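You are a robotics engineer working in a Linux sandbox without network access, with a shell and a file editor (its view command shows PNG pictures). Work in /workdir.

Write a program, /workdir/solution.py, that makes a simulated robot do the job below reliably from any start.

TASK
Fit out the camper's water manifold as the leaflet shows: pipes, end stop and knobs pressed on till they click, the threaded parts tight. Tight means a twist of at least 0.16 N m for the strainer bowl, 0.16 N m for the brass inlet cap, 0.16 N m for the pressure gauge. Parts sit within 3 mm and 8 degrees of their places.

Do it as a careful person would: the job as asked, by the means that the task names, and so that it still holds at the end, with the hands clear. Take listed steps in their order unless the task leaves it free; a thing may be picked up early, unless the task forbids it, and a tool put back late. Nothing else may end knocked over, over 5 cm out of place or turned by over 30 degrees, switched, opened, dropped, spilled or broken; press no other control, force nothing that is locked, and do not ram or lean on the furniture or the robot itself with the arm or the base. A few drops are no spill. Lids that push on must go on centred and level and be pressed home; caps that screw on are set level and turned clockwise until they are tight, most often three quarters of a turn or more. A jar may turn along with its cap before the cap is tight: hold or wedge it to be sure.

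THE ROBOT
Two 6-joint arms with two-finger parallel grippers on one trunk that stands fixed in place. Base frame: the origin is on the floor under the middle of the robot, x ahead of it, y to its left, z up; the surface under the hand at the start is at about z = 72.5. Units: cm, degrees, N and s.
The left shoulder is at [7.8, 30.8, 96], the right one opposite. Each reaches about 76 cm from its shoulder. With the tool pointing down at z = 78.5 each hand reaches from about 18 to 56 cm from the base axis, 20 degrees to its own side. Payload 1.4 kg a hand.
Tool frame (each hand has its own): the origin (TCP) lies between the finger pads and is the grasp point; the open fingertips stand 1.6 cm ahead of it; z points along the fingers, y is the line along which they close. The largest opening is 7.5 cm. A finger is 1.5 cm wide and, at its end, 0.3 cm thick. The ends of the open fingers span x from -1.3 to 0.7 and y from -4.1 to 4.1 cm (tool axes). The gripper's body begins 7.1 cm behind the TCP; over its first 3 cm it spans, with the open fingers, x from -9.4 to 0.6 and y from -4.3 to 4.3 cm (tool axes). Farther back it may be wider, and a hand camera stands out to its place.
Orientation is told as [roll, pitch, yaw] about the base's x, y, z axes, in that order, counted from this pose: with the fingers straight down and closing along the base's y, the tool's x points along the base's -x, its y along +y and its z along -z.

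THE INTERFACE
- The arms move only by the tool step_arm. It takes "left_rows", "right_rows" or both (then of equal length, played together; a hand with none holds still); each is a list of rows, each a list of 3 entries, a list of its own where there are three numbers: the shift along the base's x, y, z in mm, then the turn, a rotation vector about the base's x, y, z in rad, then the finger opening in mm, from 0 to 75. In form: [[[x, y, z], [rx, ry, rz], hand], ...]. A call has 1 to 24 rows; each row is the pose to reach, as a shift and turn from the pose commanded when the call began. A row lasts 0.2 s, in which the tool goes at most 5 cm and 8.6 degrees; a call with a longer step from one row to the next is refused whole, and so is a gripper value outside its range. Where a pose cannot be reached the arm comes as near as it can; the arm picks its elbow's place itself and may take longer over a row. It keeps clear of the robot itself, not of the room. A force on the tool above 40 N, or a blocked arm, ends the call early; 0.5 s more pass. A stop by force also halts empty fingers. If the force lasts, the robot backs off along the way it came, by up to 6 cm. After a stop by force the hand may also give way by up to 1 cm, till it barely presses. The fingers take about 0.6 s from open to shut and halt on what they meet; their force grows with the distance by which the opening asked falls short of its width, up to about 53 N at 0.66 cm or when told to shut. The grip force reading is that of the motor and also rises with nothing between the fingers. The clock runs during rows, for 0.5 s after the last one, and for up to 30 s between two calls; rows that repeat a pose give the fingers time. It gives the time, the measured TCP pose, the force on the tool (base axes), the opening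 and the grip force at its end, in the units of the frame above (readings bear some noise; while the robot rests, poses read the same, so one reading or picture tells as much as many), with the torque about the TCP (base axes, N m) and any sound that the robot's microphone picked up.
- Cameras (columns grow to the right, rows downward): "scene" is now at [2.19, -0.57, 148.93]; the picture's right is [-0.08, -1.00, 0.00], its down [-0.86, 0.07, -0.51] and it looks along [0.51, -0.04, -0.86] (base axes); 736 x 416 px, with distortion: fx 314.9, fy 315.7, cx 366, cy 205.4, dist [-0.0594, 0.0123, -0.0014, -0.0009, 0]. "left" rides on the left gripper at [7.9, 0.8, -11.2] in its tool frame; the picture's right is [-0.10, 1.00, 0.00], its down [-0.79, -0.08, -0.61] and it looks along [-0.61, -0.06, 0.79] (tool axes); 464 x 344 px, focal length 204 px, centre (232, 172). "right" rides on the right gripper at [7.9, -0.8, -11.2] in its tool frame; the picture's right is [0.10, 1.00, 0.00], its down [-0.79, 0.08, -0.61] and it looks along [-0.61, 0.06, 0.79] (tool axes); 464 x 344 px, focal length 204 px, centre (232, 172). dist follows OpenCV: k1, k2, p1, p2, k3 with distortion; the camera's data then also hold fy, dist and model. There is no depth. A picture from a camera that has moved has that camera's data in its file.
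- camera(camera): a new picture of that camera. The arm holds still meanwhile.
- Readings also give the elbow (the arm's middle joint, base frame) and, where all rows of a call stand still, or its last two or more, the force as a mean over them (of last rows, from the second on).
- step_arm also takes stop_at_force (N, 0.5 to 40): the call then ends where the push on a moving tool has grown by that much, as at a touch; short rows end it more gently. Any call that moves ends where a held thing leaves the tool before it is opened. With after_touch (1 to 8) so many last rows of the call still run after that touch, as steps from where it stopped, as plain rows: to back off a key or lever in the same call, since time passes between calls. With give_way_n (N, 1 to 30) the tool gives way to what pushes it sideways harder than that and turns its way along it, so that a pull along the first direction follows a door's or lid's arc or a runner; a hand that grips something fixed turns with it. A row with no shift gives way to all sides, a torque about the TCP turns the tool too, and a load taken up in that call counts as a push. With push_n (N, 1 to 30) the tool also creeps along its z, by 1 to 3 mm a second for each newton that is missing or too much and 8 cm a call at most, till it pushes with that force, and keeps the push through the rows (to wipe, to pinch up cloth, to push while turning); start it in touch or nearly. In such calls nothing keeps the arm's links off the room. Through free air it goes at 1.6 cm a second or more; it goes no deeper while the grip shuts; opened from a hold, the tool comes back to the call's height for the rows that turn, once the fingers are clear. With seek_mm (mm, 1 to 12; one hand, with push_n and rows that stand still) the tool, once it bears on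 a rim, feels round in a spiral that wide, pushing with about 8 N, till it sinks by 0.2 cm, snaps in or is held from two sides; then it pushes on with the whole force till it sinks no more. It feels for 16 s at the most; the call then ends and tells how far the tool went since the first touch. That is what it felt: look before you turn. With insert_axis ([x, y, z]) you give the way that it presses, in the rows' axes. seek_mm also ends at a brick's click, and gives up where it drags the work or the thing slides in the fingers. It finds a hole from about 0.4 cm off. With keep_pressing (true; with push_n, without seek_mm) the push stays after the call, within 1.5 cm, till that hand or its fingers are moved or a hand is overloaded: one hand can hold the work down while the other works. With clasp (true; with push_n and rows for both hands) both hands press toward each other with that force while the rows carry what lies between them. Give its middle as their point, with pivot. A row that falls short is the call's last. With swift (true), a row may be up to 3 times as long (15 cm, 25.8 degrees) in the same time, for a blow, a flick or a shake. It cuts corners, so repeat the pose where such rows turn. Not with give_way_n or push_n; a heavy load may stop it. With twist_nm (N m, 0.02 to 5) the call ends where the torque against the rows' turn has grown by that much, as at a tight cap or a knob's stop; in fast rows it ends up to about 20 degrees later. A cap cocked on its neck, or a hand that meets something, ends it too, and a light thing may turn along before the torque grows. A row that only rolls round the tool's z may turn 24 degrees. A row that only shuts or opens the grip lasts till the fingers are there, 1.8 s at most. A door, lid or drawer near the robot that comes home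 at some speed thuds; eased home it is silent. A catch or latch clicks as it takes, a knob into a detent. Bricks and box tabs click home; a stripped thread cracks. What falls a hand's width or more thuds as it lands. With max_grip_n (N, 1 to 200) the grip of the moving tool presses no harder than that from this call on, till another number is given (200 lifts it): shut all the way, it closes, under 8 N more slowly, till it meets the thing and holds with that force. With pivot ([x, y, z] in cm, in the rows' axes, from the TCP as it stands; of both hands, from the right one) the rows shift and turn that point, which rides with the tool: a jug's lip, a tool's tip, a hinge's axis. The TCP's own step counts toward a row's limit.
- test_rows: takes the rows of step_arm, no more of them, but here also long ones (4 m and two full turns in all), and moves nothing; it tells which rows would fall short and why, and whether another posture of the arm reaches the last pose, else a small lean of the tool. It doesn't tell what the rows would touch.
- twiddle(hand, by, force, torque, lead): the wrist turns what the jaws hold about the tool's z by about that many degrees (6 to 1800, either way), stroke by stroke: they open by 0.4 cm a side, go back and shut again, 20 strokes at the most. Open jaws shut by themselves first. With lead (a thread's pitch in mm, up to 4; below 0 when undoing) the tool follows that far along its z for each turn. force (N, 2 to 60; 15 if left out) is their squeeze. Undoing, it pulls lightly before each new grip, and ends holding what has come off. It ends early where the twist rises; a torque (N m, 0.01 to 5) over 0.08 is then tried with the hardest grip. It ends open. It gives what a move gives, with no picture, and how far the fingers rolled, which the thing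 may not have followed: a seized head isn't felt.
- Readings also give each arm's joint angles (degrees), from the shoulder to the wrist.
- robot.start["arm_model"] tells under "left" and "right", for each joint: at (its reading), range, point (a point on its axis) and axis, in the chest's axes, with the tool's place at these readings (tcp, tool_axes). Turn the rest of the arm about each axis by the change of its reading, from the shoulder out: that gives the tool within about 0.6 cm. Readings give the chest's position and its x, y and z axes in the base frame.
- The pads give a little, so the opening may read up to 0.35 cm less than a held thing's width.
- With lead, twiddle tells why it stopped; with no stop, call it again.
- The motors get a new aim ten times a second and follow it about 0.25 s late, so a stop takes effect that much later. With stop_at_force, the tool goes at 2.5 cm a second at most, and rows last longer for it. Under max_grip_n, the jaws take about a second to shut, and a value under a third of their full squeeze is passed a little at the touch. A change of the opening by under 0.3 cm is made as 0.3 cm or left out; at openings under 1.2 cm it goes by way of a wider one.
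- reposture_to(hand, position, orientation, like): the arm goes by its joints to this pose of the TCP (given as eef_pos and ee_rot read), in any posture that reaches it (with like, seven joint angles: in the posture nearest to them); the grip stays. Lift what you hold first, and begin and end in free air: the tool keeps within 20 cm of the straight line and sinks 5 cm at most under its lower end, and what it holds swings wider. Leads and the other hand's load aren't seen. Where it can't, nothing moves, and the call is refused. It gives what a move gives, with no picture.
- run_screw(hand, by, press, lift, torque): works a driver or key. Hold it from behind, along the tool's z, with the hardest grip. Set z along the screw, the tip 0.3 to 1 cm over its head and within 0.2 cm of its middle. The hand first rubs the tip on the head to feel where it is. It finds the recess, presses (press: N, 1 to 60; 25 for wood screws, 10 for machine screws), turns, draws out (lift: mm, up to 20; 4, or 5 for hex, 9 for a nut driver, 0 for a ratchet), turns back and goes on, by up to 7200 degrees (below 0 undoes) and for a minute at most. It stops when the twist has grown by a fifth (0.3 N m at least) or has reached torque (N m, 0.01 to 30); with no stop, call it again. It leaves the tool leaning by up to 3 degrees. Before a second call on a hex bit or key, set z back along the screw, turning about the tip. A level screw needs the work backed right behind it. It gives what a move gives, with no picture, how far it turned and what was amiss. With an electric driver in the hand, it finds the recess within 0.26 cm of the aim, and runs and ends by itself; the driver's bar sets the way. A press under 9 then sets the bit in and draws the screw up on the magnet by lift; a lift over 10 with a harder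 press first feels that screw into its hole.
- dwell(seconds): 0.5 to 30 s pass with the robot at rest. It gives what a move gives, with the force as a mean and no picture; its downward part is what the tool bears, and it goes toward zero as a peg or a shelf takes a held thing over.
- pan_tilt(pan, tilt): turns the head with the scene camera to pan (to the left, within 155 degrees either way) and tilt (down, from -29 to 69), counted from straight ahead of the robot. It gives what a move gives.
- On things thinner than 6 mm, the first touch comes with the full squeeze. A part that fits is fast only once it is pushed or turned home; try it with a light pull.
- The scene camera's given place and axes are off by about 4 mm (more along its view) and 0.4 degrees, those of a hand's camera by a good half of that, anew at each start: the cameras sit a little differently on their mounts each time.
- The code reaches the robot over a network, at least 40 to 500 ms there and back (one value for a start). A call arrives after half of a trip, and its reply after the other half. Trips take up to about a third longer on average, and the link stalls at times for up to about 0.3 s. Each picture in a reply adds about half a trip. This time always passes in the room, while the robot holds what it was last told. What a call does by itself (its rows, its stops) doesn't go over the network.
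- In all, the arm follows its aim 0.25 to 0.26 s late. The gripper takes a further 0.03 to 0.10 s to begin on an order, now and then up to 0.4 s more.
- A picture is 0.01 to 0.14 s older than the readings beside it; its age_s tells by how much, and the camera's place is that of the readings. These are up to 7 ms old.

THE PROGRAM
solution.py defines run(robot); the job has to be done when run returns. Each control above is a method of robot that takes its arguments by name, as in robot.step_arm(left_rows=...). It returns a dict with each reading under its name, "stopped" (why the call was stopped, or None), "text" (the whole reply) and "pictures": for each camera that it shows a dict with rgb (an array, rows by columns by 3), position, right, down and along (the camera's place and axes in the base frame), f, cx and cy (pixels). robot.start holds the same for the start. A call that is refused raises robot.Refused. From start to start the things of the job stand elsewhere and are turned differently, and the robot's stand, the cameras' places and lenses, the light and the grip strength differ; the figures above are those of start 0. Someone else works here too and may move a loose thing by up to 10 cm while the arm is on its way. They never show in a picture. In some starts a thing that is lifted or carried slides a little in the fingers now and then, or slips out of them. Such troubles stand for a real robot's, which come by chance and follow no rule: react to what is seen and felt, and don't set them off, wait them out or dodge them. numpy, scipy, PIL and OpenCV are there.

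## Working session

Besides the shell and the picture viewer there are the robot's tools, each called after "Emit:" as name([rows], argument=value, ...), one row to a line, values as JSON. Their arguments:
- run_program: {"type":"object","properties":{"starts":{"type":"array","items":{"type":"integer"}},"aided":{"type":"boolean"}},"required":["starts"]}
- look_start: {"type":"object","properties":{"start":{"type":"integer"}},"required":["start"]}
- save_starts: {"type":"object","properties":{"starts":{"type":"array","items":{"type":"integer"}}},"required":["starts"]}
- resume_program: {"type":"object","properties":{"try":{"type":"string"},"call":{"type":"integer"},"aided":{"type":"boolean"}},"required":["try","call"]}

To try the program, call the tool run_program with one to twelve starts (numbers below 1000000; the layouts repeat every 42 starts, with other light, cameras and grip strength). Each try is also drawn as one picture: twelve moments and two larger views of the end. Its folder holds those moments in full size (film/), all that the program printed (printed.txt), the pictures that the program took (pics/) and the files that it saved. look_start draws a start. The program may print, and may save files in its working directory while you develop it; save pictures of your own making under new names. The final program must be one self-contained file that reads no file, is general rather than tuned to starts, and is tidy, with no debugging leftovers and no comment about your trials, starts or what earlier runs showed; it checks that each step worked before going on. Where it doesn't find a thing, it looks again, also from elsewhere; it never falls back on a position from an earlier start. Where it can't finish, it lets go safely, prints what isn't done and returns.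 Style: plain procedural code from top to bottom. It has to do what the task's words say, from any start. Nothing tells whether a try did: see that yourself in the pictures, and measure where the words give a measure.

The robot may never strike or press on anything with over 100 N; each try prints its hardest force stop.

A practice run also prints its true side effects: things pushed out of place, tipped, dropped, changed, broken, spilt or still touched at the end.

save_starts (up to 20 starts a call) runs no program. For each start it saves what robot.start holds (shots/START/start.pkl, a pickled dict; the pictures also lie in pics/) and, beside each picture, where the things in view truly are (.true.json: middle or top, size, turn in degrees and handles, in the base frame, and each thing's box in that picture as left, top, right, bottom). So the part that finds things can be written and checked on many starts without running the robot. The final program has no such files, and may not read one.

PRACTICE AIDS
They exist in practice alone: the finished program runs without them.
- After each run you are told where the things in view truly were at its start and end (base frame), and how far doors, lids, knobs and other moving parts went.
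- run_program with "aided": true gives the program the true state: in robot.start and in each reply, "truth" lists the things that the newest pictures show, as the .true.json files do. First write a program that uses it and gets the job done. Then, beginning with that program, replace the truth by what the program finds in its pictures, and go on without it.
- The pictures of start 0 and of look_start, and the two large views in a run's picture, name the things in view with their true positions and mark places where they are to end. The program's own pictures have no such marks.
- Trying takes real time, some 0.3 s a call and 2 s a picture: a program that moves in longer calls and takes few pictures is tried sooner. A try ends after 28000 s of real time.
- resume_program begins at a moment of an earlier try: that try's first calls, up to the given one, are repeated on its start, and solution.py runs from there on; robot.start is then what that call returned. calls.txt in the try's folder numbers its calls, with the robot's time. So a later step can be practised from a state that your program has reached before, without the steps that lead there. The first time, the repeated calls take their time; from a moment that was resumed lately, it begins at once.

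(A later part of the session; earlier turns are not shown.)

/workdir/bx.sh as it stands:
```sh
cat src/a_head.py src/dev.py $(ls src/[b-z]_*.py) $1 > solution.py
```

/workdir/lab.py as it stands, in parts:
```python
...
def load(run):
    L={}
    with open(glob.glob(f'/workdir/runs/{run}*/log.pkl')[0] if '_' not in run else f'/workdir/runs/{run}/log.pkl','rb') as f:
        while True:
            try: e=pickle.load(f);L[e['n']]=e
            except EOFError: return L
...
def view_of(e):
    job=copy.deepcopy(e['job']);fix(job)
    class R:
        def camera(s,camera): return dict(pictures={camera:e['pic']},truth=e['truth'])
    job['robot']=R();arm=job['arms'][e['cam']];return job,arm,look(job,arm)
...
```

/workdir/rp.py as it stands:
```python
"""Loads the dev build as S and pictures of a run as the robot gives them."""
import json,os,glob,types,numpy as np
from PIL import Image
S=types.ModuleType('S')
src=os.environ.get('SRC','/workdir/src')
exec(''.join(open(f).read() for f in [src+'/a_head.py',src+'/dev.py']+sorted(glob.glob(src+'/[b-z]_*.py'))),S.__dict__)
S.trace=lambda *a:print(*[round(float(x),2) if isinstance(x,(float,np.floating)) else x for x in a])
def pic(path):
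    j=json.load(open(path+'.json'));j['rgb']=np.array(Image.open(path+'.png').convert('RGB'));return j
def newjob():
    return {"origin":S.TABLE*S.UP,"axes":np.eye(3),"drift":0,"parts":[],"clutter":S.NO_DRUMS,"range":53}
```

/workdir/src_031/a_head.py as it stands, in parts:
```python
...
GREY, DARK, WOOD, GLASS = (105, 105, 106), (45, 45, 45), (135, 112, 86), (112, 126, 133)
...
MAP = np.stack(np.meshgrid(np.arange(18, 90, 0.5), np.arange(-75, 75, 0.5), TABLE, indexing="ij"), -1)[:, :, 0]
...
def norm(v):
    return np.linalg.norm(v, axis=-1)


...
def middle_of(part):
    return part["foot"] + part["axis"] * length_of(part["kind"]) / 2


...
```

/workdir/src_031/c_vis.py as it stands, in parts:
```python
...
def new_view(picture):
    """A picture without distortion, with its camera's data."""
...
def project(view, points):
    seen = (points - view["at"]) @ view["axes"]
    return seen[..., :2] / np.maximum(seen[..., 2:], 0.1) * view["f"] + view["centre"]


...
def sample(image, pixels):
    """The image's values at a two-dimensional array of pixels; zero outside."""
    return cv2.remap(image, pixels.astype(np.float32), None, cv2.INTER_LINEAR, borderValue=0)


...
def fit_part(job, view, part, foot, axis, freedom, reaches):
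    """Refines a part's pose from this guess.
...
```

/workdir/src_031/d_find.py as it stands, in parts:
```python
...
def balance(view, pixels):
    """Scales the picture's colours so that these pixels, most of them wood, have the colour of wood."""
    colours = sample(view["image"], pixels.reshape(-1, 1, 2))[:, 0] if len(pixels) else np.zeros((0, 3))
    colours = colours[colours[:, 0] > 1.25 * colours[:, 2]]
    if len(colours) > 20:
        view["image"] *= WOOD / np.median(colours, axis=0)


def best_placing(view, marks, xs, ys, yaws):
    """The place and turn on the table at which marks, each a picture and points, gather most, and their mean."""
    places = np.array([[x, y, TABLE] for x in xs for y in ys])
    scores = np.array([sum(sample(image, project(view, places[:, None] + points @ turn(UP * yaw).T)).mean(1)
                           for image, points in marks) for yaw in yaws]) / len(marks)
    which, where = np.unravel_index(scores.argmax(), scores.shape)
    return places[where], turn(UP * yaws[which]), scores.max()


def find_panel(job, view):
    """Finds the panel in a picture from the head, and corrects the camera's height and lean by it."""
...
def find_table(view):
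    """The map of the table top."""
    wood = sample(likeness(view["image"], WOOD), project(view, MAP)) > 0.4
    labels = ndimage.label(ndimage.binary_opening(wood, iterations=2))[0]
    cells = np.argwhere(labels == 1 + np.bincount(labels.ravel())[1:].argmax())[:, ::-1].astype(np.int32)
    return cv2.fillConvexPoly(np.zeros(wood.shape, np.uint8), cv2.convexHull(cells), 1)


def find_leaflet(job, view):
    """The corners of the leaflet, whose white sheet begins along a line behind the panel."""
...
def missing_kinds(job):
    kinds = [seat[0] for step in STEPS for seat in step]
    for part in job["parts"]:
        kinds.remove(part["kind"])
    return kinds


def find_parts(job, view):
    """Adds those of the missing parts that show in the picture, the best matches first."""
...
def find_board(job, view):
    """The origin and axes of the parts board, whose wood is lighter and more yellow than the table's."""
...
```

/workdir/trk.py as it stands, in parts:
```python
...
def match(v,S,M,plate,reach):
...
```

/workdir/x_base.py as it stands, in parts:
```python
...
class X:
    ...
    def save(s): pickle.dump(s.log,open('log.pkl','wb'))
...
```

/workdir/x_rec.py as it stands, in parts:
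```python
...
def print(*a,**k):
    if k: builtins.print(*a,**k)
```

```bash
cd /workdir && export OMP_NUM_THREADS=1; cat ed.py | head -20; python - <<'E'
import re
f='src/d_find.py';t=open(f).read()
old=t[t.index('    colours = sample(view["image"], pixels.reshape(-1, 1, 2))[:, 0] if'):t.index('def best_placing')]
new='''    if pixels.size > 50:
        colours = sample(view["image"], pixels.reshape(-1, 1, 2))[:, 0]
        warmth = colours[:, 0] / np.maximum(colours[:, 2], 10)
        wood = np.median(colours[warmth >= 0.82 * np.percentile(warmth, 75)], axis=0)
        view["image"] *= np.clip(WOOD / np.maximum(wood, 1), 0.4, 2.5)


'''
open(f,'w').write(t.replace(old,new))
E
cat > t40.py <<'E'
from rp import *
import sys
S.trace=lambda *a:LOGS.append(a)
NAME={'strainer screen':'screen','blue valve knob':'blue knob','red valve knob':'red knob','strainer bowl':'bowl','brass inlet cap':'cap','pressure gauge':'gauge'}
for d in sys.argv[1:]:
    LOGS=[];job=newjob();v=S.new_view(pic(f'shots/{d}/pics/000_scene'))
    T=json.load(open(f'shots/{d}/pics/000_scene.true.json'));T=T['things'] if isinstance(T,dict) else T
    S.balance(v,S.project(v,S.MAP[36:100:4,70:230:4]))
    if not S.find_panel(job,v): print(d,'NO PANEL',LOGS[0][1]);continue
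    job['table']=S.find_table(v);job['leaflet'],job['board']=S.find_leaflet(job,v),S.find_board(job,v)
    S.find_parts(job,v)
    miss=[]
    for t in T:
        k=NAME.get(t['name'],t['name'])
        if k in S.KINDS and not any(p['kind']==k and S.norm(S.middle_of(p)-t['centre'])<2.5 for p in job['parts']): miss.append(k)
        if k=='parts board' and S.norm((job['board'][0]-t['centre'])[:2])>1.5: miss.append('BOARD')
    print(d,f'pan {LOGS[0][1]:.2f} leaf {LOGS[1][1]:.2f}',miss,flush=True)
E
ls shots | grep -E '^10' > tmp/l.txt; (python t40.py $(head -20 tmp/l.txt) > tmp/o1.txt 2>&1 &); python t40.py $(tail -20 tmp/l.txt) > tmp/o2.txt 2>&1; sleep 15; cat tmp/o1.txt tmp/o2.txt
```

```text
def sub(f,*pairs):
    f='/workdir/'+f;s=open(f).read()
    for a,b in zip(pairs[::2],pairs[1::2]):
        assert s.count(a)==1,(f,s.count(a),a)
        s=s.replace(a,b)
    open(f,'w').write(s)
def fn(f,name,text):
    import re
    f='/workdir/'+f;s=open(f).read();i=s.index('def '+name+'(');m=re.search(r'\n\n\n(?=\S)|\n*\Z',s[i:])
    open(f,'w').write(s[:i]+(text.strip('\n')+'\n\n\n' if text else '')+s[i+m.end():])
Still running in the background as job /tmp/bash_jobs.1000/8cd370706e59 (pid 12531).
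```

```bash
cd /workdir; cat tmp/o1.txt tmp/o2.txt; ps aux | grep -c "t40"; uptime; ps aux --sort=-%cpu | head -5 | cut -c1-200
```

```text
10 pan 0.79 leaf 0.64 ['blue pipe', 'red pipe', 'end stop', 'BOARD']
1008 pan 0.88 leaf 0.77 []
1009 pan 0.86 leaf 0.70 ['screen', 'blue pipe', 'blue pipe', 'red pipe', 'red knob', 'red pipe', 'red knob']
1010 pan 0.86 leaf 0.72 []
1011 pan 0.87 leaf 0.63 ['screen', 'blue pipe', 'blue pipe', 'red pipe', 'end stop']
1012 pan 0.57 leaf 0.47 ['blue knob', 'end stop']
1013 pan 0.86 leaf 0.81 []
1014 pan 0.84 leaf 0.73 []
1015 pan 0.62 leaf 0.51 ['screen', 'blue pipe', 'blue pipe', 'blue knob', 'red pipe', 'red knob', 'red pipe', 'end stop', 'bowl', 'cap']
1016 pan 0.68 leaf 0.57 []
1017 pan 0.55 leaf 0.70 ['screen', 'blue pipe', 'blue pipe', 'red pipe', 'red knob', 'end stop']
1018 pan 0.91 leaf 0.81 []
1019 pan 0.55 leaf 0.60 ['red knob', 'bowl']
1020 pan 0.64 leaf 0.47 ['screen', 'red pipe', 'red pipe']
1021 pan 0.67 leaf 0.56 ['screen']
1022 pan 0.85 leaf 0.76 ['red pipe', 'end stop', 'gauge']
1023 pan 0.91 leaf 0.80 []
1024 pan 0.80 leaf 0.63 ['blue pipe', 'blue pipe', 'red pipe', 'red knob', 'red pipe', 'end stop']
1025 pan 0.79 leaf 0.74 ['screen']
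1026 pan 0.67 leaf 0.64 ['screen', 'end stop']
1028 pan 0.66 leaf 0.58 ['bowl']
1029 pan 0.86 leaf 0.81 []
1030 pan 0.71 leaf 0.60 ['screen', 'blue pipe', 'blue pipe', 'blue knob', 'red pipe', 'red pipe', 'end stop', 'gauge']
1031 pan 0.58 leaf 0.55 ['screen', 'blue pipe', 'blue pipe', 'red pipe', 'red pipe', 'red knob', 'end stop']
1032 pan 0.76 leaf 0.59 ['screen', 'blue pipe', 'blue knob', 'blue pipe', 'blue knob', 'red pipe', 'red knob', 'red pipe', 'red knob', 'end stop', 'cap', 'gauge', 'BOARD']
1033 pan 0.80 leaf 0.61 ['blue pipe', 'blue pipe', 'red pipe']
1034 pan 0.83 leaf 0.70 ['red knob']
1035 pan 0.55 leaf 0.41 ['screen', 'blue pipe', 'blue pipe', 'red pipe', 'red knob', 'red pipe', 'end stop', 'gauge']
1036 pan 0.90 leaf 0.78 ['blue pipe', 'blue pipe']
1037 pan 0.69 leaf 0.57 []
1038 pan 0.68 leaf 0.51 ['screen', 'blue pipe', 'blue pipe', 'red pipe', 'red knob', 'end stop', 'gauge', 'BOARD']
1039 pan 0.77 leaf 0.51 ['screen', 'blue pipe', 'blue pipe', 'blue knob', 'red pipe', 'red knob', 'red pipe', 'end stop', 'cap', 'BOARD']
1040 pan 0.90 leaf 0.76 ['blue pipe', 'blue pipe', 'red pipe', 'red pipe', 'end stop']
1041 pan 0.81 leaf 0.63 ['blue knob', 'blue knob', 'red knob', 'cap']
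1042 pan 0.91 leaf 0.75 []
1043 pan 0.92 leaf 0.81 ['red pipe', 'red pipe', 'end stop']
1044 pan 0.85 leaf 0.59 ['screen', 'blue pipe', 'red knob', 'cap']
1045 pan 0.87 leaf 0.70 ['screen', 'blue pipe', 'red pipe', 'red knob', 'end stop', 'cap', 'gauge']
1046 pan 0.62 leaf 0.49 ['screen', 'blue pipe', 'blue knob', 'blue pipe', 'blue knob', 'red pipe', 'red pipe', 'red knob', 'end stop', 'bowl', 'cap', 'BOARD']
1047 pan 0.79 leaf 0.63 ['screen', 'blue pipe', 'blue pipe', 'blue knob', 'red pipe', 'end stop']
1
 21:50:40 up 16:29,  0 users,  load average: 1.07, 1.53, 1.13
USER       PID %CPU %MEM    VSZ   RSS TTY      STAT START   TIME COMMAND
root     10405  0.7  0.0      0     0 ?        I    18:58   1:21 [kdamond.0]
root         1  0.4  0.3  66620 14412 ?        S<Ll 05:20   4:12 /process_api --firecracker-init --addr 0.0.0.0:2024 --max-ws-buffer-size 32768 --block-local-connections --log-vsock-port 5002 --contro
root        43  0.0  0.0      0     0 ?        SN   05:20   0:09 [khugepaged]
```

```bash
cd /workdir && export OMP_NUM_THREADS=1; cat > t41.py <<'E'
from rp import *
import sys
for d in sys.argv[1:]:
    job=newjob();LOGS=[];S.trace=lambda *a:LOGS.append(a)
    f=sorted(glob.glob(f'runs/{d}/pics/*_scene.png'))[1][:-4]
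    v=S.new_view(pic(f));S.balance(v,S.project(v,S.MAP[36:100:4,70:230:4]))
    if not S.find_panel(job,v): print(d,'NO PANEL');continue
    job['table']=S.find_table(v);job['leaflet'],job['board']=S.find_leaflet(job,v),S.find_board(job,v)
    S.find_parts(job,v)
    print(d,f'pan {LOGS[0][1]:.2f} leaf {LOGS[1][1]:.2f}',S.missing_kinds(job),[(p['kind'],round(p['score'],2),*S.middle_of(p)[:2].round(0).tolist()) for p in job['parts'][-2:]],flush=True)
E
(python t41.py 032_start{437,420,422,423,425,426} > tmp/o1.txt 2>&1 &); python t41.py 032_start{427,428,430,442,447,457}; sleep 8; cat tmp/o1.txt; ls runs/032_start422/pics | grep scene.png | tr '\n' ' '
```

```text
032_start427 pan 0.92 leaf 0.79 [] [('blue pipe', np.float64(0.55), 47.0, -25.0), ('screen', np.float64(0.53), 36.0, 11.0)]
032_start428 pan 0.88 leaf 0.77 [] [('blue pipe', np.float64(0.55), 40.0, -27.0), ('blue pipe', np.float64(0.54), 46.0, -27.0)]
032_start430 pan 0.88 leaf 0.79 [] [('blue pipe', np.float64(0.53), 54.0, -32.0), ('blue pipe', np.float64(0.52), 48.0, -33.0)]
032_start442 pan 0.87 leaf 0.79 [] [('blue pipe', np.float64(0.47), 34.0, -22.0), ('screen', np.float64(0.44), 31.0, 40.0)]
032_start447 pan 0.90 leaf 0.81 [] [('blue pipe', np.float64(0.51), 35.0, -29.0), ('screen', np.float64(0.48), 35.0, 33.0)]
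032_start457 pan 0.85 leaf 0.78 [] [('blue pipe', np.float64(0.48), 46.0, -32.0), ('blue pipe', np.float64(0.47), 40.0, -33.0)]
032_start437 pan 0.89 leaf 0.72 [] [('blue pipe', np.float64(0.52), 52.0, -28.0), ('blue pipe', np.float64(0.52), 56.0, -31.0)]
032_start420 pan 0.87 leaf 0.77 [] [('blue pipe', np.float64(0.53), 41.0, -30.0), ('blue pipe', np.float64(0.52), 47.0, -30.0)]
032_start422 pan 0.84 leaf 0.72 [] [('blue pipe', np.float64(0.49), 43.0, -22.0), ('blue pipe', np.float64(0.46), 49.0, -23.0)]
032_start423 pan 0.93 leaf 0.82 [] [('blue pipe', np.float64(0.56), 41.0, -23.0), ('blue pipe', np.float64(0.54), 46.0, -22.0)]
032_start425 pan 0.87 leaf 0.79 [] [('blue pipe', np.float64(0.49), 54.0, -16.0), ('screen', np.float64(0.45), 28.0, 24.0)]
032_start426 pan 0.87 leaf 0.78 [] [('blue pipe', np.float64(0.54), 57.0, -11.0), ('screen', np.float64(0.5), 47.0, 14.0)]
000_scene.png 007_scene.png 522_scene.png 537_scene.png 
```

```bash
cd /workdir && ls runs/032_start422/pics | grep png | awk -F_ '$1>505 && $1<570' | tr '\n' ' '; cat > mt.py <<'E'
"""mt.py RUN n1 n2 [scale]: montage of a run's pictures numbered n1..n2 -> tmp/a.png"""
import sys,glob,os
from PIL import Image,ImageDraw
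fs=[f for f in sorted(glob.glob(f'runs/{sys.argv[1]}/pics/*.png')) if int(sys.argv[2])<=int(os.path.basename(f).split('_')[0])<=int(sys.argv[3])]
W,H=464,344;c=3;im=Image.new('RGB',(c*W,H*((len(fs)+c-1)//c)))
for i,f in enumerate(fs):
    p=Image.open(f).convert('RGB')
    if 'scene' in f: p=p.crop((136,20,600,364))
    ImageDraw.Draw(p).text((5,5),os.path.basename(f),fill=(255,255,0));im.paste(p,(W*(i%c),H*(i//c)))
im.save('tmp/a.png')
E
python mt.py 032_start422 510 560
```

```text
510_left.png 516_right.png 522_scene.png 526_right.png 529_right.png 532_right.png 537_scene.png 541_right.png 544_right.png 547_right.png 551_right.png 562_right.png 564_right.png 
```

View /workdir/tmp/a.png

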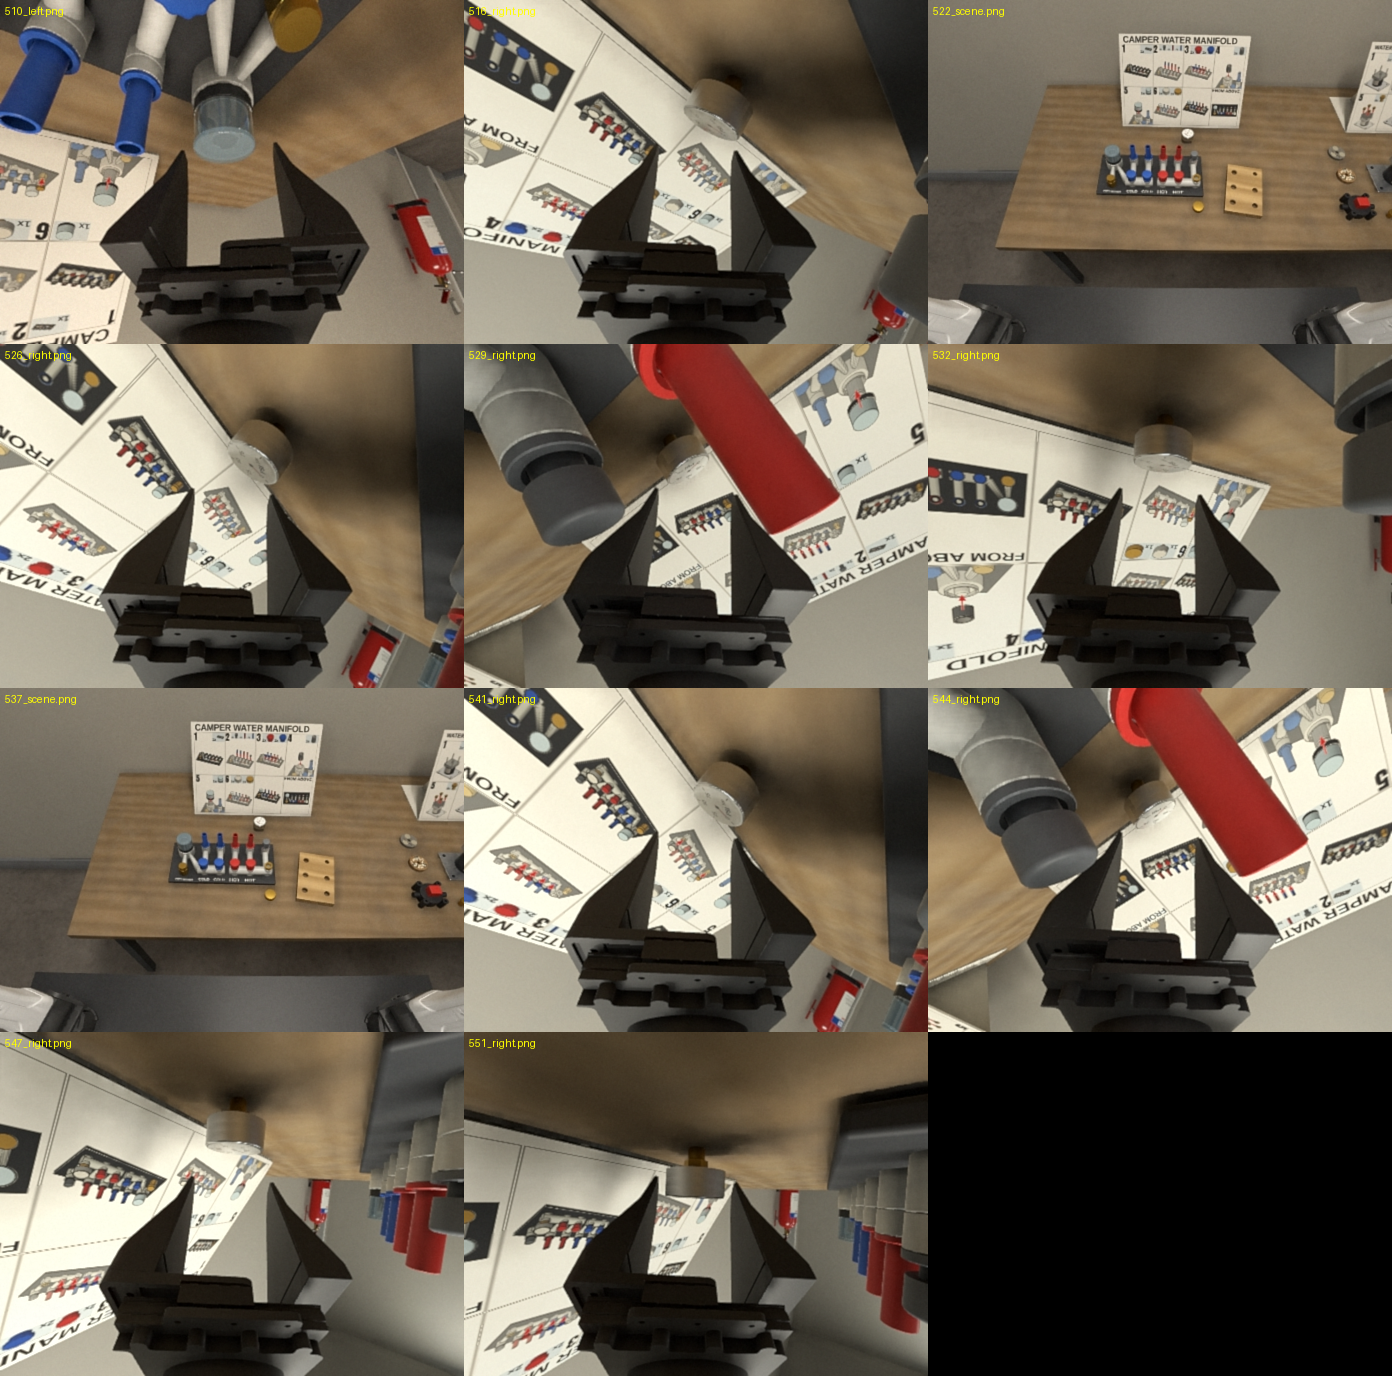

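```bash
cd /workdir && cat pv.py | head -30; ls -la runs/031_start43/log.pkl
```

```text
from lab import *
# pv.py RUN:n ... : zoom round the TCP with the model's outline of the nearest part
ims=[];half=float(os.environ.get('H',4));size=int(os.environ.get('S',220));C={}
for a in sys.argv[1:]:
    r,n=a.split(':');n=int(n);L=C[r]=C.get(r) or load(r.replace('_','_start'))
    job,arm,v=view_of(L[n]);tcp,ax=v['tool'];nxt=L[min([k for k in L if k>n] or [n])]['job']
    if arm['held']:
        h=nxt['arms'][arm['hand']]['held'] or arm['held'];f,a=h['in hand'];p=dict(kind=h['kind'],foot=tcp+ax@f,axis=ax@a)
    else: p=min(nxt['parts'] if len(nxt['parts'])>=len(job['parts']) else job['parts'],key=lambda p:norm((middle_of(p)-tcp)*[1,1,.3]))
    P=edge_pts(v,p['kind'],p['foot'],p['axis'])
    a=zoom(v,middle_of(p),half,size);cv2.putText(a,f'{r}:{n}',(4,16),0,.5,(0,255,255));ims.append(np.vstack([a,zoom(v,middle_of(p),half,size,[P,panel_edges(job,v)[0]])]))
cv2.imwrite('tmp/a.png',np.hstack(ims))
-rw-r--r-- 1 agent agent 67296106 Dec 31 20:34 runs/031_start43/log.pkl
```

```bash
cd /workdir && export OMP_NUM_THREADS=1; sed -n 1,25p lab.py | cut -c1-220; cat > t42.py <<'E'
from lab import *
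import sys,re
rng=np.random.default_rng(0)
def mo(job,view,part,foot):
    fits=[fit_part(job,view,part,foot+[x,y,0],part["axis"],0.4*np.eye(6,2),(6,3,2)) for x,y in 0.8*np.mgrid[-2:3,-2:3].reshape(2,-1).T]
    return max(fits,key=lambda f:f.worth)
for r in sys.argv[1:]:
    L=load(r);o=[]
    for l in open(f'runs/{r}/out.txt'):
        m=re.match(r'\[(\d+)\] sight (.*?) ax \[.*?\] (\S+) (\S+)',l)
        if not m or m[2] not in('gauge','cap','screen','bowl','end stop'): continue
        n=int(m[1]);job,arm,v=view_of(L[n]);p=[p for p in job['parts'] if p['kind']==m[2]][0]
        if p['votes']: continue
        q=[p for p in L[min(k for k in L if k>n)]['job']['parts'] if p['kind']==m[2]]
        if not q: continue
        f=mo(job,v,p,p['foot']);fa=[]
        for _ in range(2):
            a=rng.uniform(0,6.3);g=mo(job,v,p,p['foot']+7*np.array([np.cos(a),np.sin(a),0]));fa.append((g.worth,g.share))
        o.append(f'{m[2][:3]} {m[3]} {f.share:.2f}/{f.worth:.1f} d{norm(f.foot-q[0]["foot"]):.1f} F{max(fa)[1]:.2f}/{max(fa)[0]:.1f};')
    print(r[9:],*o,flush=True)
E
(timeout 550 python t42.py 031_start{72,63,75,60,118,58} > tmp/o1.txt 2>&1 &); timeout 550 python t42.py 031_start{35,36,38,39,43,46}; sleep 20; cat tmp/o1.txt
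```

```text
import os,sys,glob,json
for _f in sorted(glob.glob('/workdir/src/[a-z]_*.py'))[:1]+['/workdir/src/dev.py']+sorted(glob.glob('/workdir/src/[a-z]_*.py'))[1:]: exec(compile(open(_f).read(),_f,'exec'))
import mont
VERB=[0]
def trace(*a):
    if VERB[0]: print(*a)
def load(run):
    L={}
    with open(glob.glob(f'/workdir/runs/{run}*/log.pkl')[0] if '_' not in run else f'/workdir/runs/{run}/log.pkl','rb') as f:
        while True:
            try: e=pickle.load(f);L[e['n']]=e
            except EOFError: return L
def fix(job):
    c=job['clutter'];job.setdefault('range',53);[a.setdefault('calibrated',a.get('known')) for a in job['arms'].values()]
    if c.shape[1]==15: job['clutter']=np.c_[c[:,:11],c[:,8:]]
    return job
def view_of(e):
    job=copy.deepcopy(e['job']);fix(job)
    class R:
        def camera(s,camera): return dict(pictures={camera:e['pic']},truth=e['truth'])
    job['robot']=R();arm=job['arms'][e['cam']];return job,arm,look(job,arm)
def trace_picture(job,cam,r): TRUTH[0]=r['truth'] or []
def zoom(view,c,half=3.2,size=400,pts=(),rot=True):
    p=project(view,np.array(c,float));h=half*view['f']/np.linalg.norm(c-view['at']);s=size/2/h*(-1 if rot else 1)
    M=np.array([[s,0,size/2-s*p[0]],[0,s,size/2-s*p[1]]]);im=np.clip(cv2.warpAffine(view['image'],M,(size,size),flags=cv2.INTER_CUBIC),0,255).astype(np.uint8)[...,::-1].copy()
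35 end 0.75 0.38/-1.4 d0.3 F0.05/-1.1; end 0.81 0.71/4.8 d0.0 F0.01/-0.2; scr 0.75 0.68/6.8 d0.0 F0.60/1.1; bow 0.86 0.86/12.4 d0.1 F0.00/-3.8; gau 0.84 0.55/2.3 d0.0 F0.10/-3.9; cap 0.83 0.94/8.8 d0.0 F0.01/-2.9;
36 end 0.6 0.39/-0.5 d0.1 F0.56/0.6; end 0.74 0.64/1.8 d0.9 F0.12/-1.9; scr 0.64 0.73/8.2 d0.1 F0.00/-9.0; scr 0.63 0.63/4.8 d0.0 F0.15/-4.3; bow 0.85 0.83/11.1 d0.0 F0.03/-7.3; gau 0.76 0.56/2.1 d0.2 F0.01/-8.1; cap 0.75 0.71/5.2 d0.5 F0.12/-2.9;
38 end 0.82 0.55/1.9 d0.1 F0.06/-0.5; end 0.8 0.92/4.6 d0.5 F0.00/-3.0; scr 0.61 0.68/6.7 d0.0 F0.00/-5.6; bow 0.87 0.89/12.4 d0.0 F0.04/-6.8; gau 0.82 0.57/2.5 d0.1 F0.22/-4.2; cap 0.83 0.90/8.4 d0.1 F0.05/-3.9;
39 end 0.76 0.40/-1.0 d0.8 F0.01/-0.3; end 0.82 0.81/6.5 d0.3 F0.20/-2.5; scr 0.68 0.76/8.5 d0.0 F0.00/-9.0; bow 0.86 0.87/12.1 d0.1 F0.03/-8.2; gau 0.75 0.55/2.1 d0.2 F0.04/-5.0; cap 0.8 0.78/6.2 d0.0 F0.01/-6.0;
43 end 0.67 0.45/0.1 d0.2 F0.02/-3.8; end 0.78 0.54/1.7 d0.1 F0.11/-1.5; scr 0.82 0.79/10.5 d0.0 F0.00/-8.7; bow 0.86 0.80/10.3 d0.0 F0.00/-9.0; gau 0.8 0.54/1.9 d0.0 F0.45/-0.0; cap 0.82 0.65/4.1 d0.1 F0.00/-4.4;
46 end 0.8 0.62/2.1 d0.0 F0.01/-0.2; end 0.72 0.57/2.0 d5.4 F0.08/-2.5; end 0.71 0.38/-0.5 d0.4 F0.09/-2.4; end 0.75 0.53/1.4 d0.3 F0.01/-3.3; scr 0.71 0.78/10.4 d0.0 F0.21/-4.4; bow 0.84 0.85/11.4 d0.1 F0.20/-5.1; gau 0.82 0.54/2.0 d0.1 F0.00/-4.8; cap 0.78 0.85/7.3 d0.0 F0.04/-7.0;
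72 end 0.77 0.30/-3.0 d0.2 F0.21/-4.0; end 0.83 0.82/6.7 d0.2 F0.09/-5.0; scr 0.79 0.81/11.4 d0.0 F0.00/-6.3; bow 0.88 0.83/11.8 d0.0 F0.06/-4.9; gau 0.84 0.55/2.1 d0.1 F0.00/-5.6; cap 0.82 0.85/8.4 d0.0 F0.63/0.8;
63 end 0.64 0.71/2.6 d1.1 F0.28/-1.6; end 0.77 0.66/2.2 d0.4 F0.00/-1.3; scr 0.58 0.74/7.7 d0.0 F0.02/-8.9; bow 0.79 0.72/8.3 d0.0 F0.00/-2.7; gau 0.85 0.51/1.3 d0.1 F0.45/0.5; cap 0.73 0.85/8.6 d0.3 F0.00/-9.0;
75 end 0.7 0.61/3.2 d0.0 F0.00/-0.2; end 0.69 0.78/3.2 d0.7 F0.57/0.5; scr 0.78 0.77/9.9 d0.0 F0.00/-6.1; bow 0.87 0.84/12.1 d0.0 F0.00/-9.0; gau 0.82 0.56/2.2 d0.1 F0.18/-2.3; cap 0.8 0.72/4.4 d4.9 F0.00/-0.8; cap 0.72 0.65/3.8 d0.4 F0.13/-6.0;
60 end 0.69 0.46/0.3 d1.6 F0.19/-1.2; end 0.77 0.41/-0.5 d4.9 F0.00/-2.4; end 0.65 0.26/-3.2 d0.5 F0.33/-1.0; end 0.78 0.51/1.2 d0.1 F0.00/-4.1; scr 0.71 0.74/8.6 d0.0 F0.15/-8.3; bow 0.77 0.00/-9.0 d6.8 F0.76/8.7; gau 0.84 0.50/1.2 d0.0 F0.01/-7.4; cap 0.84 0.94/9.2 d0.0 F1.00/1.5;
118 end 0.74 0.68/4.7 d0.2 F0.01/-2.0; end 0.73 0.79/3.3 d0.3 F0.19/-2.0; scr 0.53 0.83/12.5 d0.2 F0.27/-0.5; bow 0.83 0.69/8.0 d0.0 F0.00/-7.6; gau 0.65 0.53/1.8 d3.8 F0.00/-2.3; cap 0.75 0.90/8.2 d0.1 F0.00/-2.6;
58 end 0.73 0.52/1.3 d1.2 F0.01/-0.4; end 0.78 0.73/2.9 d0.2 F0.28/-0.3; scr 0.76 0.73/8.6 d0.1 F0.00/-9.0; bow 0.87 0.92/14.5 d0.0 F0.00/-5.6; gau 0.85 0.57/2.5 d0.1 F0.07/-2.5; cap 0.81 0.82/7.8 d0.1 F0.00/-8.8;
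```

```bash
cd /workdir && export OMP_NUM_THREADS=1 && sh bx.sh && timeout 500 python mock.py 024_start9 2>&1 | tail -n 3
```

```text
calls 487 142 s; not on: []
```

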